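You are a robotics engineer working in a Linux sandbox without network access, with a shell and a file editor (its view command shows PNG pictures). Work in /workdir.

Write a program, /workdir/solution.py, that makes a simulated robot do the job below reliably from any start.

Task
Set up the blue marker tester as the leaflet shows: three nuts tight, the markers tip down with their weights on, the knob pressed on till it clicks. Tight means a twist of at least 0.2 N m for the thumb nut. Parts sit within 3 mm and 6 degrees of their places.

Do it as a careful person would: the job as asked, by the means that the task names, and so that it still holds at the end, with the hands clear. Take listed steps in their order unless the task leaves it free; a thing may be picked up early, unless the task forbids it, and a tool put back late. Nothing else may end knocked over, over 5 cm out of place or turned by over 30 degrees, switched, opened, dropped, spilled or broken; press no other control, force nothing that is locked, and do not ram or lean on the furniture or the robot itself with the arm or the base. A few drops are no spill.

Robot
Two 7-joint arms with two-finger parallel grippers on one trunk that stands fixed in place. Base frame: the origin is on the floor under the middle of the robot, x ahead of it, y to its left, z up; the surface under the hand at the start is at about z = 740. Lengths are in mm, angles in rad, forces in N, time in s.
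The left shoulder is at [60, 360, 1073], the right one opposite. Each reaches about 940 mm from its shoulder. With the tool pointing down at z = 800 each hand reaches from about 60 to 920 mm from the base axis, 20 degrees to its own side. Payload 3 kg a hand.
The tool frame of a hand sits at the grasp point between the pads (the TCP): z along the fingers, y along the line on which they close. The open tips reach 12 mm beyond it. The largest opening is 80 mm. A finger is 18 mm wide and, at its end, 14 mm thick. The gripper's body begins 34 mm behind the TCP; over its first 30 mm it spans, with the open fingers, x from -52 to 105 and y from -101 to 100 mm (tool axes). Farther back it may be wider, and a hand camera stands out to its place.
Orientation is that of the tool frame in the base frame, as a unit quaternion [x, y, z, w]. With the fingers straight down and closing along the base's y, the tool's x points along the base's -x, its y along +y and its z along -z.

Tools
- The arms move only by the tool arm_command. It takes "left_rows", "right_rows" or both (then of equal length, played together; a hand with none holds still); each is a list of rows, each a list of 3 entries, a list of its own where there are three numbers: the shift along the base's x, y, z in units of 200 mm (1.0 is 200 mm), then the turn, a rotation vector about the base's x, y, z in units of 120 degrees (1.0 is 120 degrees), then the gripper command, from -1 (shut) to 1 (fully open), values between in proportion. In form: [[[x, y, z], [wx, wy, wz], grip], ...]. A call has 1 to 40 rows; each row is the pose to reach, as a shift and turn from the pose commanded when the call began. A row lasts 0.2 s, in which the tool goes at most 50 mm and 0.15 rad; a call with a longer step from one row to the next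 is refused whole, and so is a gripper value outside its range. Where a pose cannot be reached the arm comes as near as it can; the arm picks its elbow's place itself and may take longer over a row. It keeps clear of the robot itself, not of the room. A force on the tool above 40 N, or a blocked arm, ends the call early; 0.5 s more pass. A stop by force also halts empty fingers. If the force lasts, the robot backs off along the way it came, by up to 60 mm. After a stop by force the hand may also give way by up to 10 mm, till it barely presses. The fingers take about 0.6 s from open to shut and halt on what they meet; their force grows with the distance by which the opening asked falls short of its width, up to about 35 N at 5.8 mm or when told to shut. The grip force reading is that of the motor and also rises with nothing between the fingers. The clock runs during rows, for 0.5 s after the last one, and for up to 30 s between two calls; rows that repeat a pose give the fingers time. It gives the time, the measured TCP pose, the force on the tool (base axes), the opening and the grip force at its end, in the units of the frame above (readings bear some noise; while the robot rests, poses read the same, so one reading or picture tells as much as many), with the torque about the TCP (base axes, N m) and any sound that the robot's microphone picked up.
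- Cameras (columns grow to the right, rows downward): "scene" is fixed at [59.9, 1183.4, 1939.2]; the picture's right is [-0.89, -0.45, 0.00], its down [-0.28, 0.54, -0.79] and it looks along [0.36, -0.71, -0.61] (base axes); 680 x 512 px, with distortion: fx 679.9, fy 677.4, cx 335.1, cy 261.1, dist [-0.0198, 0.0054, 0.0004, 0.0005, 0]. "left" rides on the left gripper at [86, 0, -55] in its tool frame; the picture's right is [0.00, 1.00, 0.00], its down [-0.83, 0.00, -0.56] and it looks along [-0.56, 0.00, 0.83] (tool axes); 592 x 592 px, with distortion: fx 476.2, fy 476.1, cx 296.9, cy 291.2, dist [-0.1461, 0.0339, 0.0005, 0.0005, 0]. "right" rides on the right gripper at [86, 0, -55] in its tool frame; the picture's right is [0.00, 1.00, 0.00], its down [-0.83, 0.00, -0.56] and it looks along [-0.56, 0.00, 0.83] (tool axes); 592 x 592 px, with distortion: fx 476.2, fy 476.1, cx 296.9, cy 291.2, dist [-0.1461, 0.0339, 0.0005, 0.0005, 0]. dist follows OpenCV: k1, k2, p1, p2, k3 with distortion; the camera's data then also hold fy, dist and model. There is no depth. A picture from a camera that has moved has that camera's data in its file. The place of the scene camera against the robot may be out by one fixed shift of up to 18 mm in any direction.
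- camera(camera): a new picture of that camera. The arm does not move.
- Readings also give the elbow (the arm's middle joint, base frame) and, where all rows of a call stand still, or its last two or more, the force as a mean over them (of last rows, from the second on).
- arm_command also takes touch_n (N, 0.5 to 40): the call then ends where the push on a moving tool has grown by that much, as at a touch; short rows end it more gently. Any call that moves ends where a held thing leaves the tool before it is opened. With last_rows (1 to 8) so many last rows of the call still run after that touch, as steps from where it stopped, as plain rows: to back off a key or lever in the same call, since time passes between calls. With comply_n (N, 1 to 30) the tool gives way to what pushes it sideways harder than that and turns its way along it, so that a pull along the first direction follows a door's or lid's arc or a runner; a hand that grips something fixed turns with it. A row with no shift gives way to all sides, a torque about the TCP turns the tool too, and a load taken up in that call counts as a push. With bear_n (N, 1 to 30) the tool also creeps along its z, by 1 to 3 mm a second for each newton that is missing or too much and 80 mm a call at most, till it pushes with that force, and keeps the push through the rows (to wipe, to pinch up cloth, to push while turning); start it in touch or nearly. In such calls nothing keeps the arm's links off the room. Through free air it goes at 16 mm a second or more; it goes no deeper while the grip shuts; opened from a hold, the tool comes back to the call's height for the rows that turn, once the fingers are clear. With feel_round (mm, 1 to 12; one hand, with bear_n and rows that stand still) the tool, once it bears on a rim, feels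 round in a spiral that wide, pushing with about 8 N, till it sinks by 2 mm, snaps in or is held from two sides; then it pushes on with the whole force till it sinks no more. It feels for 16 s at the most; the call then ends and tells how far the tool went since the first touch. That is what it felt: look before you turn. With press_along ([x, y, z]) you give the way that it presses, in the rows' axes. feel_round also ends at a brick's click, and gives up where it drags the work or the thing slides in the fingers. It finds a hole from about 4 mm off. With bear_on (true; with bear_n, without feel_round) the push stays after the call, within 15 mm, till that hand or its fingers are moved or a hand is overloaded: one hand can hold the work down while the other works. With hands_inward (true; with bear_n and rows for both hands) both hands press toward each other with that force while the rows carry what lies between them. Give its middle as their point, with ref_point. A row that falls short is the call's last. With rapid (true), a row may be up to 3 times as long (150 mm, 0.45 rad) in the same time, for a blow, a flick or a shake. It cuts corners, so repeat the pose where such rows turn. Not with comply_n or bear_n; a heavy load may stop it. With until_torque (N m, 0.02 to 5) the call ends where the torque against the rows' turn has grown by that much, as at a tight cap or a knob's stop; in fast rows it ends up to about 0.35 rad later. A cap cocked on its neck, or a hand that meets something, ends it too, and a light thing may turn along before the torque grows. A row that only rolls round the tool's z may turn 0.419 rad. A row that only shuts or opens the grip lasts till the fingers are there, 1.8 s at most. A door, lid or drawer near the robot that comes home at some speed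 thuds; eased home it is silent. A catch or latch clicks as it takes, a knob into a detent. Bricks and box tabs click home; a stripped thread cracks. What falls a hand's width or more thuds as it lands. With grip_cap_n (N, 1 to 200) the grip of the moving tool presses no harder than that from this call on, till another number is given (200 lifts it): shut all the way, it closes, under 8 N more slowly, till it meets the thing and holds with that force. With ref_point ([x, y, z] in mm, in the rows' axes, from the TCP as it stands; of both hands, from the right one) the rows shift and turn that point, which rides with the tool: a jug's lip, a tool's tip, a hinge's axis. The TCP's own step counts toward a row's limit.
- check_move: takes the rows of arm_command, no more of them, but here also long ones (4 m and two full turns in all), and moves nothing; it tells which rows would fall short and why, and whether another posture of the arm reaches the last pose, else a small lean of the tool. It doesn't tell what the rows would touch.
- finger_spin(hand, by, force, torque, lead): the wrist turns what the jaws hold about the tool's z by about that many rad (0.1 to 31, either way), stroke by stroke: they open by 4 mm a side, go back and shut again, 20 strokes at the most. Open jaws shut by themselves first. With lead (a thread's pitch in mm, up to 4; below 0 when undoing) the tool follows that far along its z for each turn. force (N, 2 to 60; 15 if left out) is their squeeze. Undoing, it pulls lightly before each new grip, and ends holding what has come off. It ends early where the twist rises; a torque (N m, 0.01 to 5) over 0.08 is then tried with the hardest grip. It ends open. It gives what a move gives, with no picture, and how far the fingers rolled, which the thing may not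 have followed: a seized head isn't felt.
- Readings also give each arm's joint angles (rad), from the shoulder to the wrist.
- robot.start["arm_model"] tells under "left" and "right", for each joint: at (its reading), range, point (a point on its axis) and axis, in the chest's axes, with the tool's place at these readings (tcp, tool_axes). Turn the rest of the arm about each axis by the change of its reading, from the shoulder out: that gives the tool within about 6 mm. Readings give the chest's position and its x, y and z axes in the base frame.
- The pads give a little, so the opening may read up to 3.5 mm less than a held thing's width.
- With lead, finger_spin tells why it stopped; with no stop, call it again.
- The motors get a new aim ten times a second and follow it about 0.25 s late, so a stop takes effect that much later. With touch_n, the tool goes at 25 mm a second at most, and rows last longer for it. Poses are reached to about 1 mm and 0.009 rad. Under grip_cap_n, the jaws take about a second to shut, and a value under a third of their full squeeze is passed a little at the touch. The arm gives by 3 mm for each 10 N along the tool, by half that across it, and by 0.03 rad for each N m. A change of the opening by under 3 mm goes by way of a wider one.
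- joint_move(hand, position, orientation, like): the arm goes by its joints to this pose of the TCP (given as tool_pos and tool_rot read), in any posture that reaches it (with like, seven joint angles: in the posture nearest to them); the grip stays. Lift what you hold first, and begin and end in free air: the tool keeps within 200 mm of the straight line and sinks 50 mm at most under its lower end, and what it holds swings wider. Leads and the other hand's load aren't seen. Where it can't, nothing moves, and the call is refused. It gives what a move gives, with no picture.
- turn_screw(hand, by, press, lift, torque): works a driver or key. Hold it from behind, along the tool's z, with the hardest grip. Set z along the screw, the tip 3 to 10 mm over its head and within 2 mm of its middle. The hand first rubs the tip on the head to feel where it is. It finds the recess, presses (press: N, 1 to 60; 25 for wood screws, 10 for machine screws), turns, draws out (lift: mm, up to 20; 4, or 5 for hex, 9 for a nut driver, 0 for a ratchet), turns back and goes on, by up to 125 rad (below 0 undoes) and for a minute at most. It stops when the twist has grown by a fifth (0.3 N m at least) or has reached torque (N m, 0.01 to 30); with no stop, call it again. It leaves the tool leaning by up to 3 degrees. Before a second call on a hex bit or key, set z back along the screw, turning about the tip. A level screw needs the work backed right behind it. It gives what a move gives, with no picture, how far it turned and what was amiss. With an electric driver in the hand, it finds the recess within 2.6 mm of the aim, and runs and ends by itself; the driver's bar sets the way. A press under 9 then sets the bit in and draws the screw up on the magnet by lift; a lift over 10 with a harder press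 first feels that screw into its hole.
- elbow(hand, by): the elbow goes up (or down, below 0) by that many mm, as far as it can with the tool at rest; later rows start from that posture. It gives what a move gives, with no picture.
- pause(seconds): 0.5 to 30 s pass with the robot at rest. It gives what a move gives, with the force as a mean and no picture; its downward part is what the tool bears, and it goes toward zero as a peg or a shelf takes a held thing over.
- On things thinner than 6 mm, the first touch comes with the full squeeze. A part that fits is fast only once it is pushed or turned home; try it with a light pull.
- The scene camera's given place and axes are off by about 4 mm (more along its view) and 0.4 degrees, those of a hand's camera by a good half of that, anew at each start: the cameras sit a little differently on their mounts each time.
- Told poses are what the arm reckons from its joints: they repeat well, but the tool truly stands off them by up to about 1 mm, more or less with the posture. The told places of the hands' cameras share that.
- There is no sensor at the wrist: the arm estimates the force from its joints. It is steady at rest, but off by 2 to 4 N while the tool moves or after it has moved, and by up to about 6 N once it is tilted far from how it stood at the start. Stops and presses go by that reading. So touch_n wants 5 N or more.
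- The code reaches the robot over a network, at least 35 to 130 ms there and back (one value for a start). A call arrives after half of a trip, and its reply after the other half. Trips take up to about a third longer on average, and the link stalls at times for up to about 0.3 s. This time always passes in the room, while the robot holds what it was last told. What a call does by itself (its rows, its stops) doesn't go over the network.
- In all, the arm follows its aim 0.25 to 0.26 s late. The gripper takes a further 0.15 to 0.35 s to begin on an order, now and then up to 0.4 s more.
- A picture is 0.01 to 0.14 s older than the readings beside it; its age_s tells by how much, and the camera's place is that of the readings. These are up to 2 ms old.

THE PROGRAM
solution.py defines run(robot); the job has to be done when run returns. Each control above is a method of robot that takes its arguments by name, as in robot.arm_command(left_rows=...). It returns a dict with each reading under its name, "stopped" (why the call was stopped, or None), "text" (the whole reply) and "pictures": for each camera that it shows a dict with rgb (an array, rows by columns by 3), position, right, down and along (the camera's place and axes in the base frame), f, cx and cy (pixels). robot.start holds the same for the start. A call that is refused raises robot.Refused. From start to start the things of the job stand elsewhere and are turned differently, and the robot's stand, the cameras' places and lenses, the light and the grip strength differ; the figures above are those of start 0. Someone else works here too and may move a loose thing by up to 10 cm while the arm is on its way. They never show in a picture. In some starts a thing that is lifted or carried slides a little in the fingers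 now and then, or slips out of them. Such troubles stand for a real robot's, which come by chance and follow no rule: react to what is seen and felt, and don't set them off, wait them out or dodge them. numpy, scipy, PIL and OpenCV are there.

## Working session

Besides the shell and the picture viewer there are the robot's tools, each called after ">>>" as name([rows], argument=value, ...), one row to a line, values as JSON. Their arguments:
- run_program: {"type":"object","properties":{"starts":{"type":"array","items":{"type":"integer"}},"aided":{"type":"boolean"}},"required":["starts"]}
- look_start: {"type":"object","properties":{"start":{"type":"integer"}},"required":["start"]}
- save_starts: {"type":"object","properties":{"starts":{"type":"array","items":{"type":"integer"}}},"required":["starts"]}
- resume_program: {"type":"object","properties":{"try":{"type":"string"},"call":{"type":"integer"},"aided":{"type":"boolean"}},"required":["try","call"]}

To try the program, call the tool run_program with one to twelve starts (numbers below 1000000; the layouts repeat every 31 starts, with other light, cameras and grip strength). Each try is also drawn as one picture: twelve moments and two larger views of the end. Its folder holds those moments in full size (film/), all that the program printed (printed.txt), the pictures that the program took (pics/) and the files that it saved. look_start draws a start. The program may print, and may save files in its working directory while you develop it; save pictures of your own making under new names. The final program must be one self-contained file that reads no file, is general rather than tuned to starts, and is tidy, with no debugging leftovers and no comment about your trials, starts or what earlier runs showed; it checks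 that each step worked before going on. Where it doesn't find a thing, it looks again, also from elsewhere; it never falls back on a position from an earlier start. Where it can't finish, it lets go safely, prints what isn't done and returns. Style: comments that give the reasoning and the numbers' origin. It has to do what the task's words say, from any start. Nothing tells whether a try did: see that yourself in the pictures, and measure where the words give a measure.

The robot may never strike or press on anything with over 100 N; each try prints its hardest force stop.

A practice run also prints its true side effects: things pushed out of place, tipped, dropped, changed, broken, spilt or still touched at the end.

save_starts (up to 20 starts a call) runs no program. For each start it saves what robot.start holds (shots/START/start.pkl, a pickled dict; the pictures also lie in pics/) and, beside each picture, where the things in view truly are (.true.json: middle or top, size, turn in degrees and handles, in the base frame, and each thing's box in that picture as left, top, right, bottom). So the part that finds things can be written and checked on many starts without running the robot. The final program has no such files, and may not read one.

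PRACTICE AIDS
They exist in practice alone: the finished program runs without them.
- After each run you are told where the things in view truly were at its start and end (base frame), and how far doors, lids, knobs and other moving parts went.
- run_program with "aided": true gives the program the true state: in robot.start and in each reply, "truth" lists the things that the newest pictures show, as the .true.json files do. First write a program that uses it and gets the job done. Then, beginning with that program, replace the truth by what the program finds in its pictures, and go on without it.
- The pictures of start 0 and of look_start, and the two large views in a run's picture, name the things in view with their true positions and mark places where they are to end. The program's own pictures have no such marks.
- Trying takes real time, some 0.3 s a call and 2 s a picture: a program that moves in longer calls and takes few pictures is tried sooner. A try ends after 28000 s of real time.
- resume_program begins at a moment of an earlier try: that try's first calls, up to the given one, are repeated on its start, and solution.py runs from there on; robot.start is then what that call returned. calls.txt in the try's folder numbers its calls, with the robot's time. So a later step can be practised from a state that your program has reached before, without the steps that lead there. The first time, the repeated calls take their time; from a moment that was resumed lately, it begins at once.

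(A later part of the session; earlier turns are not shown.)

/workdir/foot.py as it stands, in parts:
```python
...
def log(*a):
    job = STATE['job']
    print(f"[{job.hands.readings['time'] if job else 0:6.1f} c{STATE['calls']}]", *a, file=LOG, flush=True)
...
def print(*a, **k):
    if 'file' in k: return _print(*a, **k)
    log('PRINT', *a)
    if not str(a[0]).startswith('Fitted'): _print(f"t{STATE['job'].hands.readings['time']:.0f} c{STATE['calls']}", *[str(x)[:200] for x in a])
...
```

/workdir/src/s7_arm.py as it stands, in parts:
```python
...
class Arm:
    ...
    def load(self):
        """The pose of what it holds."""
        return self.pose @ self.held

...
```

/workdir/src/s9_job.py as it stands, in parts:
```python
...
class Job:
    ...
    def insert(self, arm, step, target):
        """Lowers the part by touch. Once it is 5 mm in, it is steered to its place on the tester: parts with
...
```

>>> run_program(starts=[47,45,43,49,56,61,52,55,62,63,34,46], aided=true)

```text
start 47: the program ran to its end; ended at 1200 s after 540 calls; force stops 0; side effects: none; picture: runs/040_start47/film.png
truly, at the start (base frame, mm): thrust ring middle [838.0, 80.0, 745.0], turned 65.0 degrees; test disc middle [628.0, -425.0, 750.0], turned -39.0 degrees; pillar middle [720.0, 66.0, 785.0], turned -90.0 degrees; pillar middle [720.0, 20.0, 785.0], turned -90.0 degrees; bridge bar middle [553.0, -178.0, 745.0], turned -92.0 degrees; guide bush middle [469.0, -195.0, 755.0], turned 122.0 degrees; test marker middle [770.0, 19.0, 820.0], turned -90.0 degrees; load weight middle [590.0, -180.0, 753.0], turned -94.0 degrees; guide bush middle [797.0, 139.0, 755.0], turned 42.0 degrees; test marker middle [770.0, -27.0, 820.0], turned -90.0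 degrees; load weight middle [797.0, -181.0, 754.0], turned -25.0 degrees; guide bush middle [795.0, -339.0, 755.0], turned -138.0 degrees; test marker middle [768.0, 66.0, 820.0], turned -90.0 degrees; load weight middle [485.0, 32.0, 754.0], turned 29.0 degrees; thumb nut middle [469.0, -132.0, 747.0], turned 153.0 degrees; thumb nut middle [738.0, 175.0, 747.0], turned 162.0 degrees
truly, at the end (base frame, mm): test disc middle [700.0, -190.0, 800.0], turned 73.0 degrees; pillar middle [742.0, -278.0, 815.0], turned 159.0 degrees; bridge bar middle [742.0, -189.0, 855.0], turned -90.0 degrees; test marker middle [742.0, -150.0, 862.0], turned -113.0 degrees; guide bush middle [742.0, -230.0, 859.0], turned 34.0 degrees; test marker middle [742.0, -190.0, 862.0], turned -150.0 degrees; guide bush middle [742.0, -150.0, 859.0], turned -70.0 degrees; thumb nut middle [700.0, -190.0, 817.0], turned 47.0 degrees; speed knob middle [642.0, -272.0, 789.0], turned 120.0 degrees; ink core middle [590.0, -554.0, 794.0], turned -90.0 degrees; marker barrel middle [590.0, -602.0, 790.0], turned -90.0 degrees; wiper tray middle [585.0, 490.0, 755.0], turned -90.0 degrees; ink core middle [640.0, -554.0, 794.0], turned -90.0 degrees; marker barrel middle [640.0, -602.0, 790.0], turned -90.0 degrees; ink core middle [690.0, -554.0, 794.0], turned -90.0 degrees; marker barrel middle [690.0, -602.0, 790.0], turned -90.0 degrees
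t24 c20 RAKE ring [836.9  79.2 745. ]
t964 c400 G c +0.1 +0.3
t1080 c472 G c +0.1 +0.5 | t +0.4 +0.6 | t -0.0 +0.5 | t -0.3 +0.4
t1194 c539 G c +0.1 +0.5 | t +0.4 +0.6 w -1.0 -1.8 =2.1 | t +0.0 +0.6 w -0.7 -2.1 =2.2 | t -0.3 +0.3 w +1.2 -2.0 =2.3
t1200 c540 The tester is set up.

start 45: the program ran to its end; ended at 1256 s after 566 calls; force stops 0; side effects: none; picture: runs/040_start45/film.png
truly, at the start (base frame, mm): thrust ring middle [559.0, -66.0, 745.0], turned 13.0 degrees; test disc middle [702.0, -414.0, 750.0], turned -97.0 degrees; pillar middle [720.0, 66.0, 785.0], turned -90.0 degrees; pillar middle [720.0, 20.0, 785.0], turned -90.0 degrees; bridge bar middle [568.0, -203.0, 745.0], turned -88.0 degrees; guide bush middle [874.0, 51.0, 755.0], turned -175.0 degrees; test marker middle [770.0, 19.0, 820.0], turned -90.0 degrees; load weight middle [491.0, 12.0, 754.0], turned 147.0 degrees; guide bush middle [509.0, -237.0, 755.0], turned 135.0 degrees; test marker middle [770.0, -27.0, 820.0], turned -90.0 degrees; load weight middle [601.0, -163.0, 753.0], turned -96.0 degrees; guide bush middle [620.0, 152.0, 755.0], turned 28.0 degrees; test marker middle [768.0, 66.0, 820.0], turned -90.0 degrees; load weight middle [876.0, 121.0, 754.0], turned -3.0 degrees; thumb nut middle [507.0, -124.0, 747.0], turned 164.0 degrees; thumb nut middle [513.0, -323.0, 747.0], turned 135.0 degrees
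truly, at the end (base frame, mm): test disc middle [700.0, -190.0, 800.0], turned -76.0 degrees; pillar middle [742.0, -277.0, 815.0], turned -164.0 degrees; bridge bar middle [742.0, -189.0, 855.0], turned -90.0 degrees; test marker middle [741.0, -150.0, 862.0], turned -104.0 degrees; load weight middle [744.0, -232.0, 928.0], turned 3.0 degrees; load weight middle [742.0, -192.0, 928.0], turned 53.0 degrees; thumb nut middle [700.0, -190.0, 817.0], turned 123.0 degrees; speed knob middle [642.0, -272.0, 789.0], turned 31.0 degrees; ink core middle [590.0, -554.0, 794.0], turned -90.0 degrees; marker barrel middle [590.0, -602.0, 790.0], turned -90.0 degrees; wiper tray middle [585.0, 490.0, 755.0], turned -90.0 degrees; ink core middle [640.0, -554.0, 794.0], turned -90.0 degrees; marker barrel middle [640.0, -602.0, 790.0], turned -90.0 degrees; ink core middle [690.0, -554.0, 794.0], turned -90.0 degrees; marker barrel middle [690.0, -602.0, 790.0], turned -90.0 degrees; barrel holder middle [665.0, -578.0, 752.0], turned -90.0 degrees
t83 c34 RAKE bush [873.   50.9 755. ]
t876 c363 G c +0.2 +0.4
t989 c439 G c +0.2 +0.5 | t +0.5 -0.1 | t +0.3 +0.5 | t -0.5 +0.3
t1029 c460 Looking again: the weight is not where it was.
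t1096 c486 G c +0.1 +0.5 | t +0.5 -0.1 w -2.2 -1.3 =2.5 | t +0.3 +0.5 | t -0.7 +0.2
t1250 c565 G c +0.1 +0.5 | t +0.5 -0.1 w -2.2 -1.1 =2.4 | t +0.3 +0.5 w +0.3 -2.4 =2.4 | t -0.7 +0.2 w +1.3 -1.9 =2.3
t1256 c566 The tester is set up.

start 43: the program ran to its end; ended at 1702 s after 780 calls; force stops 0; side effects: none; picture: runs/040_start43/film.png
truly, at the start (base frame, mm): thrust ring middle [612.0, 44.0, 745.0], turned 76.0 degrees; test disc middle [704.0, -259.0, 750.0], turned 75.0 degrees; pillar middle [770.0, 216.0, 785.0], turned -90.0 degrees; pillar middle [770.0, 170.0, 785.0], turned -90.0 degrees; bridge bar middle [557.0, -79.0, 745.0], turned 36.0 degrees; guide bush middle [825.0, 284.0, 755.0], turned 173.0 degrees; test marker middle [820.0, 168.0, 820.0], turned -90.0 degrees; load weight middle [562.0, 12.0, 754.0], turned 98.0 degrees; guide bush middle [629.0, -111.0, 755.0], turned -151.0 degrees; test marker middle [820.0, 122.0, 820.0], turned -90.0 degrees; load weight middle [519.0, 104.0, 754.0], turned 170.0 degrees; guide bush middle [665.0, 270.0, 753.0], turned 0.0 degrees; test marker middle [818.0, 216.0, 820.0], turned -90.0 degrees; load weight middle [845.0, 75.0, 754.0], turned -41.0 degrees; thumb nut middle [477.0, 204.0, 747.0], turned 71.0 degrees; thumb nut middle [702.0, 114.0, 757.0], turned -5.0 degrees
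truly, at the end (base frame, mm): test disc middle [750.0, -40.0, 800.0], turned 89.0 degrees; pillar middle [792.0, -128.0, 815.0], turned -87.0 degrees; pillar middle [792.0, 48.0, 815.0], turned -106.0 degrees; bridge bar middle [792.0, -40.0, 855.0], turned 90.0 degrees; guide bush middle [792.0, -40.0, 859.0], turned 152.0 degrees; test marker middle [792.0, -1.0, 862.0], turned -22.0 degrees; guide bush middle [792.0, 0.0, 859.0], turned -128.0 degrees; test marker middle [791.0, -40.0, 862.0], turned -67.0 degrees; guide bush middle [792.0, -80.0, 859.0], turned 119.0 degrees; test marker middle [791.0, -80.0, 862.0], turned -43.0 degrees; thumb nut middle [792.0, 48.0, 867.0], turned 65.0 degrees; thumb nut middle [750.0, -40.0, 817.0], turned -60.0 degrees; thumb nut middle [792.0, -128.0, 867.0], turned -52.0 degrees; speed knob middle [692.0, -122.0, 789.0], turned -143.0 degrees; marker barrel middle [640.0, -452.0, 790.0], turned -90.0 degrees; ink core middle [640.0, -404.0, 794.0], turned -90.0 degrees
t26 c20 RAKE weight [844.8  74.2 754. ]
t698 c274 Looking again: the nut slipped out of the left hand.
t790 c318 Looking again: the nut slipped out of the right hand.
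t1088 c438 Looking again: the bush slipped out of the right hand.
t1156 c468 Looking again: the bush slipped out of the right hand.
t1302 c541 G c +0.4 +0.1
t1427 c614 G c +0.4 +0.0 | t -0.2 +0.2 | t +0.2 +0.6 | t -0.3 +0.6
t1427 c614 RESEAT the red marker
t1458 c634 G c +0.5 +0.1 | t -0.1 +0.2 | t +0.3 +0.6 | t +0.3 +0.4
t1545 c688 G c +0.5 +0.1 | t -0.1 +0.3 w -0.7 -2.3 =2.4 | t +0.3 +0.6 w -2.2 +0.0 =2.2 | t +0.3 +0.4 w -2.6 -1.0 =2.8
t1578 c710 G c +0.5 +0.1 | t -0.1 +0.2 w -0.8 -2.3 =2.4 | t +0.4 +0.6 w -2.4 +0.1 =2.5 | t +0.9 +0.4 w -3.6 +0.2 =3.6
t1613 c732 G c +0.4 +0.1 | t -0.1 +0.2 w -0.7 -2.5 =2.6 | t +0.4 +0.6 w -2.4 -0.0 =2.4 | t +1.2 +0.1 w -2.5 +1.0 =2.7
t1638 c745 RESEAT the red marker
t1695 c779 G c +0.5 +0.1 | t -0.1 +0.3 w -0.5 -2.5 =2.6 | t +0.4 +0.6 w -2.4 -0.0 =2.4 | t +0.1 +0.4 w -2.3 -0.1 =2.3
t1702 c780 The tester is set up.

start 49: the program ran to its end; ended at 1162 s after 505 calls; force stops 0; side effects: none; picture: runs/040_start49/film.png
truly, at the start (base frame, mm): thrust ring middle [653.0, 10.0, 745.0], turned 111.0 degrees; test disc middle [583.0, -310.0, 750.0], turned 37.0 degrees; pillar middle [770.0, 166.0, 785.0], turned -90.0 degrees; pillar middle [770.0, 120.0, 785.0], turned -90.0 degrees; bridge bar middle [604.0, -97.0, 745.0], turned -91.0 degrees; guide bush middle [443.0, 7.0, 755.0], turned 81.0 degrees; test marker middle [820.0, 119.0, 820.0], turned -90.0 degrees; load weight middle [925.0, 205.0, 754.0], turned -33.0 degrees; guide bush middle [593.0, -42.0, 765.0], turned -85.0 degrees; test marker middle [820.0, 73.0, 820.0], turned -90.0 degrees; load weight middle [615.0, 230.0, 754.0], turned 130.0 degrees; guide bush middle [544.0, 153.0, 755.0], turned -66.0 degrees; test marker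 middle [818.0, 166.0, 820.0], turned -90.0 degrees; load weight middle [539.0, -134.0, 754.0], turned -134.0 degrees; thumb nut middle [686.0, 90.0, 757.0], turned -119.0 degrees; thumb nut middle [589.0, 14.0, 752.0], turned 131.0 degrees
truly, at the end (base frame, mm): test disc middle [750.0, -90.0, 800.0], turned 74.0 degrees; pillar middle [792.0, -178.0, 815.0], turned -60.0 degrees; pillar middle [792.0, -2.0, 815.0], turned -90.0 degrees; bridge bar middle [792.0, -89.0, 855.0], turned -90.0 degrees; guide bush middle [792.0, -130.0, 859.0], turned 59.0 degrees; test marker middle [791.0, -50.0, 862.0], turned -30.0 degrees; load weight middle [790.0, -131.0, 928.0], turned -108.0 degrees; guide bush middle [792.0, -49.0, 859.0], turned -117.0 degrees; test marker middle [791.0, -90.0, 862.0], turned -90.0 degrees; load weight middle [790.0, -91.0, 928.0], turned 138.0 degrees; guide bush middle [792.0, -90.0, 859.0], turned -90.0 degrees; test marker middle [791.0, -130.0, 862.0], turned -38.0 degrees; load weight middle [790.0, -50.0, 928.0], turned -156.0 degrees; thumb nut middle [750.0, -90.0, 817.0], turned -102.0 degrees; thumb nut middle [792.0, -2.0, 867.0], turned 29.0 degrees; thumb nut middle [792.0, -178.0, 867.0], turned -80.0 degrees
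t919 c368 G c +0.4 +0.4
t1036 c435 G c +0.4 +0.4 | t -0.2 +0.9 | t +0.5 +0.3 | t +0.1 +0.2
t1156 c504 G c +0.4 +0.4 | t -0.3 +0.9 w -2.2 -1.0 =2.4 | t +0.6 +0.3 w -2.4 -1.0 =2.6 | t +0.2 -0.0 w -1.8 -1.2 =2.2
t1162 c505 The tester is set up.

start 56: the program ran to its end; ended at 1358 s after 633 calls; force stops 0; side effects: none; picture: runs/040_start56/film.png
truly, at the start (base frame, mm): thrust ring middle [786.0, 78.0, 745.0], turned -100.0 degrees; test disc middle [757.0, -466.0, 750.0], turned 69.0 degrees; pillar middle [770.0, 16.0, 785.0], turned -90.0 degrees; pillar middle [770.0, -30.0, 785.0], turned -90.0 degrees; bridge bar middle [606.0, -252.0, 745.0], turned -98.0 degrees; guide bush middle [627.0, -230.0, 765.0], turned 152.0 degrees; test marker middle [820.0, -31.0, 820.0], turned -90.0 degrees; load weight middle [500.0, -168.0, 754.0], turned -168.0 degrees; guide bush middle [646.0, -319.0, 755.0], turned 123.0 degrees; test marker middle [820.0, -77.0, 820.0], turned -90.0 degrees; load weight middle [774.0, 136.0, 754.0], turned 107.0 degrees; guide bush middle [650.0, -164.0, 759.0], turned 64.0 degrees; test marker middle [818.0, 16.0, 820.0], turned -90.0 degrees; load weight middle [863.0, -303.0, 753.0], turned -86.0 degrees; thumb nut middle [636.0, 92.0, 747.0], turned 94.0 degrees; thumb nut middle [897.0, 79.0, 747.0], turned -90.0 degrees
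truly, at the end (base frame, mm): test disc middle [750.0, -239.0, 800.0], turned 95.0 degrees; pillar middle [792.0, -328.0, 815.0], turned -163.0 degrees; pillar middle [792.0, -152.0, 815.0], turned 164.0 degrees; bridge bar middle [792.0, -239.0, 855.0], turned -90.0 degrees; guide bush middle [792.0, -280.0, 859.0], turned -170.0 degrees; test marker middle [792.0, -200.0, 862.0], turned -97.0 degrees; load weight middle [791.0, -201.0, 928.0], turned -176.0 degrees; guide bush middle [792.0, -200.0, 859.0], turned -177.0 degrees; test marker middle [791.0, -240.0, 862.0], turned -75.0 degrees; load weight middle [790.0, -240.0, 928.0], turned 54.0 degrees; guide bush middle [792.0, -240.0, 859.0], turned 132.0 degrees; test marker middle [792.0, -280.0, 862.0], turned -66.0 degrees; load weight middle [791.0, -281.0, 928.0], turned -138.0 degrees; thumb nut middle [792.0, -152.0, 867.0], turned 46.0 degrees; thumb nut middle [792.0, -328.0, 867.0], turned 41.0 degrees; thumb nut middle [750.0, -240.0, 817.0], turned -170.0 degrees
t130 c62 RAKE nut [896.9  79.5 747.5]
t234 c108 RAKE weight [ 863.3 -302.5  753. ]
t1103 c487 G c +0.3 +0.2
t1200 c548 G c +0.4 +0.3 | t +0.1 -0.1 | t +0.5 +0.5 | t +0.2 -0.0
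t1352 c632 G c +0.5 +0.3 | t +0.1 -0.2 w -1.2 -1.4 =1.8 | t +0.5 +0.4 w -2.2 -0.4 =2.2 | t +0.1 -0.1 w -1.4 -1.6 =2.1
t1358 c633 The tester is set up.

start 61: the program ran to its end; ended at 1107 s after 517 calls; force stops 0; side effects: none; picture: runs/040_start61/film.png
truly, at the start (base frame, mm): thrust ring middle [800.0, -123.0, 749.0], turned -17.0 degrees; test disc middle [718.0, -444.0, 750.0], turned 86.0 degrees; pillar middle [717.0, 71.0, 785.0], turned -92.0 degrees; pillar middle [715.0, 25.0, 785.0], turned -92.0 degrees; bridge bar middle [496.0, -395.0, 745.0], turned -136.0 degrees; guide bush middle [568.0, -232.0, 755.0], turned -141.0 degrees; test marker middle [765.0, 22.0, 820.0], turned -92.0 degrees; load weight middle [741.0, 175.0, 754.0], turned 109.0 degrees; guide bush middle [476.0, -96.0, 755.0], turned 114.0 degrees; test marker middle [764.0, -24.0, 820.0], turned -92.0 degrees; load weight middle [537.0, -69.0, 753.0], turned -6.0 degrees; guide bush middle [597.0, 221.0, 755.0], turned -167.0 degrees; test marker middle [766.0, 69.0, 820.0], turned -92.0 degrees; load weight middle [662.0, 171.0, 754.0], turned -78.0 degrees; thumb nut middle [442.0, 130.0, 747.0], turned 48.0 degrees; thumb nut middle [538.0, -102.0, 747.0], turned 59.0 degrees
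truly, at the end (base frame, mm): test disc middle [700.0, -190.0, 800.0], turned -148.0 degrees; pillar middle [742.0, -277.0, 815.0], turned -164.0 degrees; pillar middle [742.0, -102.0, 815.0], turned 164.0 degrees; bridge bar middle [742.0, -189.0, 855.0], turned -90.0 degrees; guide bush middle [742.0, -150.0, 859.0], turned -143.0 degrees; test marker middle [742.0, -151.0, 862.0], turned -105.0 degrees; load weight middle [743.0, -191.0, 928.0], turned 56.0 degrees; guide bush middle [742.0, -190.0, 859.0], turned 106.0 degrees; test marker middle [742.0, -190.0, 862.0], turned -107.0 degrees; load weight middle [743.0, -232.0, 928.0], turned 12.0 degrees; guide bush middle [742.0, -230.0, 859.0], turned -177.0 degrees; test marker middle [742.0, -230.0, 862.0], turned -82.0 degrees; load weight middle [742.0, -152.0, 928.0], turned -41.0 degrees; thumb nut middle [742.0, -278.0, 867.0], turned -14.0 degrees; thumb nut middle [700.0, -190.0, 817.0], turned 49.0 degrees; thumb nut middle [742.0, -102.0, 867.0], turned 177.0 degrees
t98 c37 RAKE knob [ 770.5 -325.   749. ]
t851 c369 G c +0.2 +0.6
t953 c434 G c +0.3 +0.8 | t +0.2 +0.6 | t +0.1 +0.3 | t +0.1 +1.1
t1102 c516 G c +0.3 +0.8 | t +0.2 +0.6 w -0.1 -1.9 =1.9 | t +0.2 +0.4 w +0.7 -0.9 =1.2 | t +0.0 +1.1 w +0.4 -2.3 =2.3
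t1107 c517 The tester is set up.

start 52: the program ran to its end; ended at 1351 s after 623 calls; force stops 0; side effects: none; picture: runs/040_start52/film.png
truly, at the start (base frame, mm): thrust ring middle [557.0, -161.0, 755.0], turned -152.0 degrees; test disc middle [673.0, -423.0, 750.0], turned 147.0 degrees; pillar middle [720.0, 66.0, 785.0], turned -90.0 degrees; pillar middle [720.0, 20.0, 785.0], turned -90.0 degrees; bridge bar middle [560.0, -190.0, 745.0], turned -90.0 degrees; guide bush middle [731.0, 179.0, 755.0], turned -8.0 degrees; test marker middle [770.0, 19.0, 820.0], turned -90.0 degrees; load weight middle [606.0, -200.0, 754.0], turned -69.0 degrees; guide bush middle [605.0, -107.0, 755.0], turned 136.0 degrees; test marker middle [770.0, -27.0, 820.0], turned -90.0 degrees; guide bush middle [857.0, 92.0, 755.0], turned 105.0 degrees; test marker middle [768.0, 66.0, 820.0], turned -90.0 degrees; load weight middle [800.0, -212.0, 753.0], turned -45.0 degrees; thumb nut middle [450.0, -296.0, 747.0], turned -107.0 degrees; thumb nut middle [800.0, 136.0, 747.0], turned 168.0 degrees; thumb nut middle [507.0, -27.0, 747.0], turned -153.0 degrees
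truly, at the end (base frame, mm): test disc middle [700.0, -190.0, 800.0], turned 167.0 degrees; pillar middle [742.0, -278.0, 815.0], turned 158.0 degrees; pillar middle [742.0, -102.0, 815.0], turned -31.0 degrees; bridge bar middle [742.0, -189.0, 855.0], turned -90.0 degrees; guide bush middle [742.0, -189.0, 859.0], turned 52.0 degrees; test marker middle [741.0, -149.0, 862.0], turned -111.0 degrees; load weight middle [739.0, -149.0, 928.0], turned -18.0 degrees; guide bush middle [741.0, -149.0, 859.0], turned -164.0 degrees; test marker middle [741.0, -190.0, 862.0], turned -157.0 degrees; load weight middle [740.0, -191.0, 928.0], turned -12.0 degrees; guide bush middle [742.0, -230.0, 859.0], turned -174.0 degrees; test marker middle [741.0, -229.0, 862.0], turned -112.0 degrees; load weight middle [740.0, -230.0, 928.0], turned 49.0 degrees; thumb nut middle [742.0, -102.0, 867.0], turned -91.0 degrees; thumb nut middle [742.0, -278.0, 868.0], turned 149.0 degrees; thumb nut middle [700.0, -190.0, 817.0], turned -140.0 degrees
t108 c48 RAKE weight [ 799.3 -210.5  753. ]
t234 c103 RAKE weight [ 779.4 -345.1  753. ]
t1047 c438 G c +0.1 +0.3
t1164 c511 G c +0.1 +0.4 | t -0.3 +0.7 | t -0.3 +0.5 | t -0.5 +0.2
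t1278 c578 G c +0.2 +0.4 | t -0.1 +1.0 w -2.6 -1.1 =2.8 | t -0.1 +0.6 w -1.9 -1.6 =2.5 | t -0.5 +0.1 w -1.7 -0.1 =1.7
t1312 c600 G c +0.2 +0.4 | t +0.0 +1.0 w -2.7 +0.1 =2.7 | t -0.1 +0.6 w -1.9 -1.7 =2.5 | t -0.4 +0.1 w -1.7 -0.1 =1.7
t1345 c622 G c +0.2 +0.4 | t +0.3 +0.4 w -2.6 +0.4 =2.6 | t -0.1 +0.6 w -1.9 -1.6 =2.5 | t -0.3 +0.1 w -1.6 -0.1 =1.6
t1351 c623 The tester is set up.

start 55: the program ran to its end; ended at 1514 s after 728 calls; force stops 0; side effects: none; picture: runs/040_start55/film.png
truly, at the start (base frame, mm): thrust ring middle [803.0, 223.0, 745.0], turned 116.0 degrees; test disc middle [611.0, -312.0, 750.0], turned 92.0 degrees; pillar middle [720.0, 166.0, 785.0], turned -90.0 degrees; pillar middle [720.0, 120.0, 785.0], turned -90.0 degrees; bridge bar middle [560.0, -90.0, 745.0], turned -90.0 degrees; guide bush middle [508.0, 88.0, 755.0], turned -108.0 degrees; test marker middle [770.0, 118.0, 820.0], turned -90.0 degrees; load weight middle [659.0, 301.0, 754.0], turned 11.0 degrees; guide bush middle [426.0, 13.0, 755.0], turned -97.0 degrees; test marker middle [770.0, 72.0, 820.0], turned -90.0 degrees; load weight middle [606.0, -96.0, 754.0], turned -174.0 degrees; guide bush middle [532.0, 238.0, 755.0], turned 11.0 degrees; test marker middle [768.0, 166.0, 820.0], turned -90.0 degrees; load weight middle [510.0, 161.0, 753.0], turned -84.0 degrees; thumb nut middle [615.0, 246.0, 747.0], turned 135.0 degrees; thumb nut middle [455.0, 120.0, 747.0], turned -135.0 degrees
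truly, at the end (base frame, mm): test disc middle [700.0, -90.0, 800.0], turned 111.0 degrees; pillar middle [742.0, -178.0, 815.0], turned 173.0 degrees; pillar middle [742.0, -2.0, 815.0], turned -16.0 degrees; bridge bar middle [742.0, -90.0, 855.0], turned -90.0 degrees; guide bush middle [742.0, -50.0, 859.0], turned -128.0 degrees; test marker middle [741.0, -51.0, 862.0], turned -30.0 degrees; load weight middle [740.0, -93.0, 928.0], turned -160.0 degrees; guide bush middle [742.0, -90.0, 859.0], turned -115.0 degrees; test marker middle [741.0, -91.0, 862.0], turned -98.0 degrees; load weight middle [741.0, -52.0, 928.0], turned -82.0 degrees; guide bush middle [742.0, -130.0, 859.0], turned -27.0 degrees; test marker middle [741.0, -130.0, 862.0], turned -127.0 degrees; load weight middle [740.0, -130.0, 928.0], turned 63.0 degrees; thumb nut middle [742.0, -178.0, 867.0], turned 85.0 degrees; thumb nut middle [742.0, -2.0, 867.0], turned -175.0 degrees; thumb nut middle [700.0, -90.0, 817.0], turned -140.0 degrees
t407 c169 Looking again: the bar slipped out of the right hand.
t635 c257 Looking again: the nut is not where it was.
t729 c299 Looking again: the nut slipped out of the right hand.
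t996 c418 G c +0.1 +0.3
t1128 c497 G c +0.1 +0.3 | t -0.3 +0.5 | t +0.2 +0.4 | t +0.1 +0.8
t1262 c566 G c +0.2 +0.4 | t -0.4 +0.5 w -1.7 -0.6 =1.8 | t +0.2 +0.6 w -0.2 -1.9 =1.9 | t +0.1 +0.8 w -2.3 -1.7 =2.9
t1296 c588 G c +0.1 +0.3 | t -0.4 +0.4 w -1.5 -0.7 =1.7 | t +0.2 +0.5 w -0.1 -1.9 =1.9 | t +0.2 +0.9 w -1.4 -2.6 =2.9
t1328 c610 G c +0.2 +0.3 | t -0.3 +0.3 w -1.7 -0.7 =1.8 | t +0.3 +0.5 w -0.4 -1.9 =2.0 | t +0.5 +1.1 w -2.8 +0.7 =2.9
t1354 c623 RESEAT the red marker
t1418 c667 G c +0.1 +0.3 | t -0.4 +0.4 w -1.6 -1.1 =2.0 | t +0.2 +0.5 w -1.8 -2.0 =2.7 | t +0.1 +0.3 w -1.8 -2.2 =2.8
t1452 c689 G c +0.1 +0.3 | t -0.4 +0.5 w -1.5 -1.3 =2.0 | t +0.3 +0.5 w -1.9 -2.0 =2.8 | t +0.2 +0.6 w -1.9 -2.1 =2.8
t1508 c727 G c +0.1 +0.3 | t -0.4 +0.5 w -1.1 -2.3 =2.6 | t +0.3 +0.6 w -1.8 -3.0 =3.5 | t +0.2 +0.6 w -2.3 -0.6 =2.4
t1514 c728 All is fitted, but a weight may be over 3 mm off its place.

start 62: the program ran to its end; ended at 1164 s after 503 calls; force stops 0; side effects: none; picture: runs/040_start62/film.png
truly, at the start (base frame, mm): thrust ring middle [668.0, 43.0, 752.0], turned -63.0 degrees; test disc middle [809.0, -326.0, 750.0], turned -86.0 degrees; pillar middle [770.0, 166.0, 785.0], turned -90.0 degrees; pillar middle [770.0, 120.0, 785.0], turned -90.0 degrees; bridge bar middle [536.0, -362.0, 745.0], turned 176.0 degrees; guide bush middle [555.0, -91.0, 755.0], turned 113.0 degrees; test marker middle [820.0, 119.0, 820.0], turned -90.0 degrees; load weight middle [877.0, 276.0, 754.0], turned 167.0 degrees; guide bush middle [815.0, 254.0, 755.0], turned 31.0 degrees; test marker middle [820.0, 73.0, 820.0], turned -90.0 degrees; load weight middle [604.0, 79.0, 764.0], turned -172.0 degrees; guide bush middle [553.0, 95.0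, 755.0], turned 77.0 degrees; test marker middle [818.0, 166.0, 820.0], turned -90.0 degrees; load weight middle [509.0, -23.0, 754.0], turned -52.0 degrees; thumb nut middle [595.0, 21.0, 747.0], turned -7.0 degrees; thumb nut middle [611.0, -179.0, 747.0], turned 131.0 degrees
truly, at the end (base frame, mm): test disc middle [750.0, -89.0, 800.0], turned -64.0 degrees; pillar middle [792.0, -177.0, 815.0], turned -150.0 degrees; pillar middle [792.0, -2.0, 815.0], turned 180.0 degrees; bridge bar middle [792.0, -89.0, 855.0], turned -90.0 degrees; guide bush middle [791.0, -49.0, 859.0], turned 90.0 degrees; test marker middle [791.0, -50.0, 862.0], turned -30.0 degrees; load weight middle [790.0, -128.0, 928.0], turned 69.0 degrees; guide bush middle [792.0, -129.0, 859.0], turned -15.0 degrees; test marker middle [792.0, -90.0, 862.0], turned -68.0 degrees; load weight middle [790.0, -50.0, 928.0], turned -134.0 degrees; guide bush middle [792.0, -90.0, 859.0], turned 25.0 degrees; test marker middle [791.0, -129.0, 862.0], turned -45.0 degrees; load weight middle [791.0, -92.0, 928.0], turned -74.0 degrees; thumb nut middle [792.0, -2.0, 867.0], turned -80.0 degrees; thumb nut middle [750.0, -90.0, 817.0], turned 117.0 degrees; thumb nut middle [792.0, -178.0, 867.0], turned -80.0 degrees
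t880 c344 G c +0.1 +0.3
t1003 c411 G c +0.1 +0.4 | t -0.6 +0.4 | t +0.2 -0.1 | t -0.2 +0.9
t1126 c480 G c +0.1 +0.5 | t -0.7 +0.7 w -2.7 -0.6 =2.7 | t +0.1 +0.5 w -0.6 -2.4 =2.5 | t +0.0 +0.9 w -2.1 +1.0 =2.4
t1158 c502 G c +0.1 +0.6 | t -0.5 +0.8 w -2.5 -0.8 =2.7 | t +0.1 +0.5 w -0.5 -2.3 =2.3 | t +0.1 +1.0 w -2.1 +1.2 =2.4
t1164 c503 The tester is set up.

start 63: the program ran to its end; ended at 1371 s after 628 calls; force stops 1, the hardest at 40 N; side effects: none; picture: runs/040_start63/film.png
truly, at the start (base frame, mm): thrust ring middle [403.0, -66.0, 745.0], turned 109.0 degrees; test disc middle [728.0, -357.0, 750.0], turned -2.0 degrees; pillar middle [720.0, 116.0, 785.0], turned -90.0 degrees; pillar middle [720.0, 70.0, 785.0], turned -90.0 degrees; bridge bar middle [526.0, -189.0, 745.0], turned -86.0 degrees; guide bush middle [526.0, -6.0, 755.0], turned -177.0 degrees; test marker middle [770.0, 69.0, 820.0], turned -90.0 degrees; load weight middle [514.0, -166.0, 764.0], turned -104.0 degrees; guide bush middle [606.0, -117.0, 755.0], turned 162.0 degrees; test marker middle [770.0, 23.0, 820.0], turned -90.0 degrees; load weight middle [426.0, 176.0, 754.0], turned 48.0 degrees; guide bush middle [439.0, -249.0, 755.0], turned 178.0 degrees; test marker middle [768.0, 116.0, 820.0], turned -90.0 degrees; load weight middle [752.0, 197.0, 754.0], turned -96.0 degrees; thumb nut middle [492.0, 80.0, 747.0], turned -96.0 degrees; thumb nut middle [706.0, 8.0, 757.0], turned 129.0 degrees
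truly, at the end (base frame, mm): test disc middle [701.0, -140.0, 800.0], turned 29.0 degrees; pillar middle [743.0, -228.0, 815.0], turned -172.0 degrees; pillar middle [742.0, -52.0, 815.0], turned 163.0 degrees; bridge bar middle [742.0, -139.0, 855.0], turned -90.0 degrees; guide bush middle [742.0, -179.0, 859.0], turned 87.0 degrees; test marker middle [742.0, -100.0, 862.0], turned -98.0 degrees; load weight middle [740.0, -101.0, 928.0], turned -111.0 degrees; guide bush middle [742.0, -100.0, 859.0], turned -134.0 degrees; test marker middle [742.0, -141.0, 862.0], turned -105.0 degrees; load weight middle [742.0, -181.0, 928.0], turned 10.0 degrees; guide bush middle [742.0, -140.0, 859.0], turned 177.0 degrees; test marker middle [742.0, -180.0, 862.0], turned -74.0 degrees; load weight middle [742.0, -142.0, 928.0], turned -111.0 degrees; thumb nut middle [700.0, -140.0, 817.0], turned -137.0 degrees; thumb nut middle [742.0, -228.0, 867.0], turned -170.0 degrees; thumb nut middle [742.0, -52.0, 868.0], turned -131.0 degrees
t165 c87 Looking again: the disc slipped out of the right hand.
t268 c137 Looking again: the fingers met something at the nut.
t330 c162 Looking again: the right arm met something: stopped in row 13 (right hand): the force on the tool passed its limit at 40 N (the readings are from after the stop); the commanded pose is now the measure
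t393 c186 Looking again: the nut is not where it was.
t1106 c467 G c +0.2 +0.4
t1217 c537 G c +0.3 +0.5 | t -0.5 +0.1 | t -0.5 +0.2 | t -0.4 +0.5
t1217 c537 RESEAT the black marker
t1240 c553 RESEAT the blue marker
t1269 c571 G c +0.3 +0.5 | t +0.0 +0.8 | t +0.5 +0.5 | t -0.2 +0.6
t1365 c627 G c +0.3 +0.5 | t +0.1 +0.7 w -1.8 -1.2 =2.2 | t +0.4 +0.4 w -0.4 -2.5 =2.5 | t -0.3 +0.5 w -0.7 -0.9 =1.1
t1371 c628 The tester is set up.

start 34: the program ran to its end; ended at 1325 s after 585 calls; force stops 0; side effects: none; picture: runs/040_start34/film.png
truly, at the start (base frame, mm): thrust ring middle [848.0, 254.0, 745.0], turned -127.0 degrees; test disc middle [689.0, -320.0, 750.0], turned -29.0 degrees; pillar middle [725.0, 163.0, 785.0], turned -89.0 degrees; pillar middle [726.0, 117.0, 785.0], turned -89.0 degrees; bridge bar middle [567.0, -105.0, 745.0], turned -88.0 degrees; guide bush middle [754.0, 257.0, 755.0], turned 50.0 degrees; test marker middle [776.0, 116.0, 820.0], turned -89.0 degrees; load weight middle [644.0, 290.0, 754.0], turned -103.0 degrees; guide bush middle [513.0, -123.0, 753.0], turned 98.0 degrees; test marker middle [777.0, 70.0, 820.0], turned -89.0 degrees; load weight middle [429.0, 24.0, 754.0], turned 102.0 degrees; guide bush middle [634.0, 220.0, 753.0], turned -5.0 degrees; test marker middle [773.0, 164.0, 820.0], turned -89.0 degrees; load weight middle [584.0, 175.0, 764.0], turned 61.0 degrees; thumb nut middle [437.0, 98.0, 747.0], turned 2.0 degrees; thumb nut middle [591.0, -19.0, 752.0], turned 137.0 degrees
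truly, at the end (base frame, mm): test disc middle [700.0, -90.0, 800.0], turned -5.0 degrees; pillar middle [742.0, -178.0, 815.0], turned 171.0 degrees; pillar middle [742.0, -2.0, 815.0], turned -16.0 degrees; bridge bar middle [742.0, -89.0, 855.0], turned -90.0 degrees; guide bush middle [742.0, -50.0, 859.0], turned 42.0 degrees; test marker middle [742.0, -50.0, 862.0], turned -53.0 degrees; load weight middle [741.0, -131.0, 928.0], turned 153.0 degrees; guide bush middle [742.0, -130.0, 859.0], turned -122.0 degrees; test marker middle [741.0, -90.0, 862.0], turned -80.0 degrees; load weight middle [740.0, -91.0, 928.0], turned 94.0 degrees; guide bush middle [742.0, -90.0, 859.0], turned -29.0 degrees; test marker middle [742.0, -130.0, 862.0], turned -37.0 degrees; load weight middle [742.0, -52.0, 928.0], turned 92.0 degrees; thumb nut middle [742.0, -2.0, 867.0], turned -72.0 degrees; thumb nut middle [700.0, -90.0, 817.0], turned 142.0 degrees; thumb nut middle [742.0, -178.0, 867.0], turned -51.0 degrees
t118 c50 RAKE bush [634.9 219.6 753.3]
t268 c121 Looking again: the disc is not where it was.
t1051 c428 G c +0.1 +0.5
t1189 c510 G c +0.2 +0.6 | t -0.1 +0.6 | t -0.8 +0.4 | t -0.2 +1.0
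t1189 c510 RESEAT the blue marker
t1219 c528 G c +0.2 +0.6 | t -0.0 +0.7 | t -0.1 +0.9 | t -0.1 +1.0
t1318 c584 G c +0.2 +0.6 | t +0.0 +0.5 w -0.5 -1.9 =2.0 | t -0.0 +0.8 w -1.8 -0.5 =1.9 | t +0.0 +1.1 w -1.4 -1.3 =1.9
t1325 c585 The tester is set up.

start 46: the program ran to its end; ended at 1155 s after 508 calls; force stops 0; side effects: none; picture: runs/040_start46/film.png
truly, at the start (base frame, mm): thrust ring middle [800.0, 71.0, 748.0], turned -168.0 degrees; test disc middle [494.0, -210.0, 750.0], turned 22.0 degrees; pillar middle [733.0, 256.0, 785.0], turned -92.0 degrees; pillar middle [731.0, 210.0, 785.0], turned -92.0 degrees; bridge bar middle [501.0, -68.0, 745.0], turned 176.0 degrees; guide bush middle [591.0, 355.0, 755.0], turned -141.0 degrees; test marker middle [781.0, 207.0, 820.0], turned -92.0 degrees; load weight middle [514.0, 130.0, 754.0], turned -28.0 degrees; guide bush middle [603.0, -81.0, 765.0], turned -88.0 degrees; test marker middle [780.0, 161.0, 820.0], turned -92.0 degrees; load weight middle [457.0, 160.0, 754.0], turned -89.0 degrees; guide bush middle [707.0, 163.0, 765.0], turned -161.0 degrees; test marker middle [781.0, 255.0, 820.0], turned -92.0 degrees; load weight middle [651.0, 342.0, 754.0], turned -98.0 degrees; thumb nut middle [501.0, 272.0, 747.0], turned -137.0 degrees; thumb nut middle [542.0, 2.0, 747.0], turned 154.0 degrees
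truly, at the end (base frame, mm): test disc middle [700.0, 10.0, 800.0], turned 47.0 degrees; pillar middle [742.0, -78.0, 815.0], turned -37.0 degrees; pillar middle [742.0, 98.0, 815.0], turned -98.0 degrees; bridge bar middle [742.0, 11.0, 855.0], turned -90.0 degrees; guide bush middle [742.0, -30.0, 859.0], turned -170.0 degrees; test marker middle [742.0, 50.0, 862.0], turned -37.0 degrees; load weight middle [742.0, 49.0, 928.0], turned 39.0 degrees; guide bush middle [742.0, 10.0, 859.0], turned -13.0 degrees; test marker middle [742.0, 10.0, 862.0], turned -52.0 degrees; load weight middle [742.0, 8.0, 928.0], turned -119.0 degrees; guide bush middle [742.0, 50.0, 859.0], turned 161.0 degrees; test marker middle [742.0, -30.0, 862.0], turned -127.0 degrees; load weight middle [742.0, -32.0, 928.0], turned -120.0 degrees; thumb nut middle [742.0, -78.0, 867.0], turned 177.0 degrees; thumb nut middle [700.0, 10.0, 817.0], turned 161.0 degrees; thumb nut middle [742.0, 98.0, 867.0], turned 154.0 degrees
t26 c20 RAKE ring [803.2  69.9 748.4]
t941 c386 G c +0.1 +0.4
t1051 c451 G c +0.1 +0.5 | t +0.0 +1.0 | t +0.6 +0.7 | t -0.2 +0.7
t1148 c507 G c +0.2 +0.5 | t -0.1 +0.9 w +0.0 -1.5 =1.5 | t +0.7 +0.9 w -0.2 -2.3 =2.3 | t -0.2 +0.7 w -0.8 -1.9 =2.1
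t1155 c508 The tester is set up.
```

```bash
cd /workdir
L=runs/040_start55/log.txt; awk '/1262\.[0-9] c566/,0' $L | grep -E "TAKE|tipping|G c|sight:|sight_tip|short|RESEAT" | cut -c1-210 | uniq | head -60
```

```text
(no output)
```

```bash
cd /workdir; cat > /tmp/a9.py <<'EOF'
import sys; sys.path.insert(0,'/workdir')
import re,glob,pickle,numpy as np
E=[]
for r in sorted(glob.glob('/workdir/runs/040*')+glob.glob('/workdir/runs/038*')):
    S=pickle.load(open(r+'/shots.pkl','rb'))
    seen=set()
    for l in open(r+'/log.txt'):
        m=re.search(r'c(\d+)\] PRINT G c',l)
        if not m: continue
        c=int(m.group(1)); ws=re.findall(r'\| t \S+ \S+(?: w (\S+) (\S+))?',l)
        d=[d for d in S['shots'] if d['call']<=c][-2]
        tt=[t for t in d['truth'] if t['name']=='tester' or 'tester' in t['name']]
        T=np.round(d['things'][0][1]/10)*10
        for (x,y),gy in zip(ws,(40,0,-40)):
            if not x: continue
            nom=T[:2]+[42,gy]
            t=[np.array(t['centre'][:2])-nom for t in d['truth'] if 'weight' in t['name'] and np.linalg.norm(np.array(t['centre'][:2])-nom)<12]
            key=(gy,round(float(x)*2),round(float(y)*2))
            if t and key not in seen: seen.add(key); E.append([float(x),float(y),*t[0]])
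E=np.array(E); d=E[:,:2]-E[:,2:]
print(len(E),d.mean(0),d.std(0),np.sqrt(np.maximum(d.var(0)-1/12,0)))
u=E[:,:2]/np.linalg.norm(E[:,:2],axis=1)[:,None]; rad=(d*u).sum(1); print('radial',rad.mean(),rad.std())
EOF
python /tmp/a9.py
```

```text
135 [-0.13185185 -0.20222222] [0.36058632 0.37167622] [0.21607675 0.23411509]
radial 0.00492638656569532 0.4099413654925961
```

```bash
cd /workdir; L=runs/040_start55/log.txt; n=$(grep -n "c566\] PRINT G" $L | cut -d: -f1); tail -n +$n $L | grep -E "TAKE|tipping|G c|sight:|sight_tip|short|RESEAT" | cut -c1-200 | uniq | head -50
```

```text
[1261.9 c566] PRINT G c +0.2 +0.4 | t -0.4 +0.5 w -1.7 -0.6 =1.8 | t +0.2 +0.6 w -0.2 -1.9 =1.9 | t +0.1 +0.8 w -2.3 -1.7 =2.9
[1261.9 c566] TAKE weight [ 739.5 -132.1  928. ] T1.1 right price 2.1 pitch 3 at [0.  0.  9.3] open 40 pick [ 739.4 -132.3  937.3] lean 2 yaw 67 place [ 741.8 -130.4  937.3] lean 3 yaw 52
[1277.3 c575] sight: goal [ 742.6 -129.8  928. ] mouth [ 741.1 -130.8  928.1] (0.1s)
[1280.9 c577] tipping: [-1.8, -0.42, 1.2] (0.0s)
[1281.9 c578] short: False [-1.8 -1.   1.9] (0.0s)
[1295.7 c588] PRINT G c +0.1 +0.3 | t -0.4 +0.4 w -1.5 -0.7 =1.7 | t +0.2 +0.5 w -0.1 -1.9 =1.9 | t +0.2 +0.9 w -1.4 -2.6 =2.9
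[1295.7 c588] TAKE weight [ 740.5 -133.   928. ] T1.2 right price 2.0 pitch 0 at [0.  0.  4.8] open 40 pick [ 740.4 -133.1  932.8] lean 1 yaw 60 place [ 741.8 -130.4  932.8] lean 0 yaw 60
[1310.8 c597] sight: goal [ 742.5 -130.1  928. ] mouth [ 741.4 -131.3  928.1] (0.1s)
[1314.3 c599] tipping: [-1.16, 1.44, 1.2] (0.0s)
[1315.3 c600] short: False [-1.4  1.6  0.3] (0.0s)
[1328.4 c610] PRINT G c +0.2 +0.3 | t -0.3 +0.3 w -1.7 -0.7 =1.8 | t +0.3 +0.5 w -0.4 -1.9 =2.0 | t +0.5 +1.1 w -2.8 +0.7 =2.9
[1328.4 c610] TAKE weight [ 739.1 -129.7  928. ] T1.0 right price 1.6 pitch 0 at [0.  0.  4.8] open 40 pick [ 739.  -129.7  932.8] lean 1 yaw 112 place [ 488.  -128.   758.8] lean 0 yaw 75
[1353.9 c623] PRINT RESEAT the red marker
[1353.9 c623] TAKE redmarker [ 740.8 -129.7  862.1] T1.3 right price 3.8 pitch -10 at [ 0.   0.  46.2] open 26 pick [ 739.7 -130.   908.3] lean 11 yaw 45 place [ 739.7 -130.   908.3] lean 11 yaw 45
[1368.0 c631] sight_tip: [0.65, 0.77, -0.0] (0.4s)
[1370.1 c633] sight_tip: [0.4, -0.3, -0.0] (0.5s)
[1372.3 c635] sight_tip: [-0.16, 0.56, -0.0] (0.5s)
[1374.4 c637] sight_tip: [0.49, 0.44, -0.0] (0.5s)
[1376.6 c639] sight_tip: [-0.5, -0.54, -0.0] (0.5s)
[1378.7 c641] sight_tip: [0.03, -0.62, -0.0] (0.4s)
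[1380.8 c643] sight_tip: [0.03, 0.21, -0.0] (0.5s)
[1384.3 c645] TAKE weight [ 488.8 -128.6  754. ] T0.0 right price 1.0 pitch 0 at [0.  0.  4.8] open 40 pick [ 488.8 -128.6  758.8] lean 0 yaw 75 place [ 741.8 -130.4  932.8] lean 0 yaw 60
[1399.6 c654] sight: goal [ 742.3 -129.6  928. ] mouth [ 742.7 -129.9  928.1] (0.1s)
[1403.2 c656] tipping: [-0.94, -1.59, 1.2] (0.0s)
[1404.2 c657] short: False [-1.2 -1.2  1.4] (0.0s)
[1417.9 c667] PRINT G c +0.1 +0.3 | t -0.4 +0.4 w -1.6 -1.1 =2.0 | t +0.2 +0.5 w -1.8 -2.0 =2.7 | t +0.1 +0.3 w -1.8 -2.2 =2.8
[1417.9 c667] TAKE weight [ 740.1 -132.6  928. ] T0.8 right price 2.0 pitch 0 at [0.  0.  4.8] open 40 pick [ 740.  -132.7  932.8] lean 1 yaw 75 place [ 741.8 -130.4  932.8] lean 0 yaw 60
[1433.5 c676] sight: goal [ 742.3 -129.6  928.1] mouth [ 741.5 -130.8  928.1] (0.1s)
[1437.1 c678] tipping: [-1.35, -1.27, 1.2] (0.0s)
[1438.0 c679] short: False [-1.1 -1.4  1.4] (0.0s)
[1452.2 c689] PRINT G c +0.1 +0.3 | t -0.4 +0.5 w -1.5 -1.3 =2.0 | t +0.3 +0.5 w -1.9 -2.0 =2.8 | t +0.2 +0.6 w -1.9 -2.1 =2.8
[1452.2 c689] TAKE weight [739.9 -92.4 928. ] T1.2 right price 2.1 pitch 3 at [0.  0.  9.3] open 40 pick [739.9 -92.6 937.3] lean 2 yaw 82 place [741.9 -90.4 937.3] lean 3 yaw 52
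[1468.1 c698] sight: goal [742.4 -89.7 928.1] mouth [740.8 -90.7 928.2] (0.1s)
[1471.8 c700] tipping: [-0.34, -1.82, 1.2] (0.0s)
[1472.7 c701] short: False [-0.7 -1.1  0.9] (0.0s)
[1477.3 c705] TAKE weight [ 739.9 -132.5  928. ] T0.9 right price 2.0 pitch 0 at [0.  0.  4.8] open 40 pick [ 739.9 -132.6  932.8] lean 1 yaw 90 place [ 741.8 -130.4  932.8] lean 0 yaw 60
[1490.1 c714] sight: goal [ 742.1 -129.9  928. ] mouth [ 741.4 -130.8  928.1] (0.1s)
[1493.7 c716] tipping: [-1.64, -0.86, 1.2] (0.0s)
[1494.7 c717] short: False [-2.3 -0.6  1.2] (0.0s)
[1507.8 c727] PRINT G c +0.1 +0.3 | t -0.4 +0.5 w -1.1 -2.3 =2.6 | t +0.3 +0.6 w -1.8 -3.0 =3.5 | t +0.2 +0.6 w -2.3 -0.6 =2.4
```

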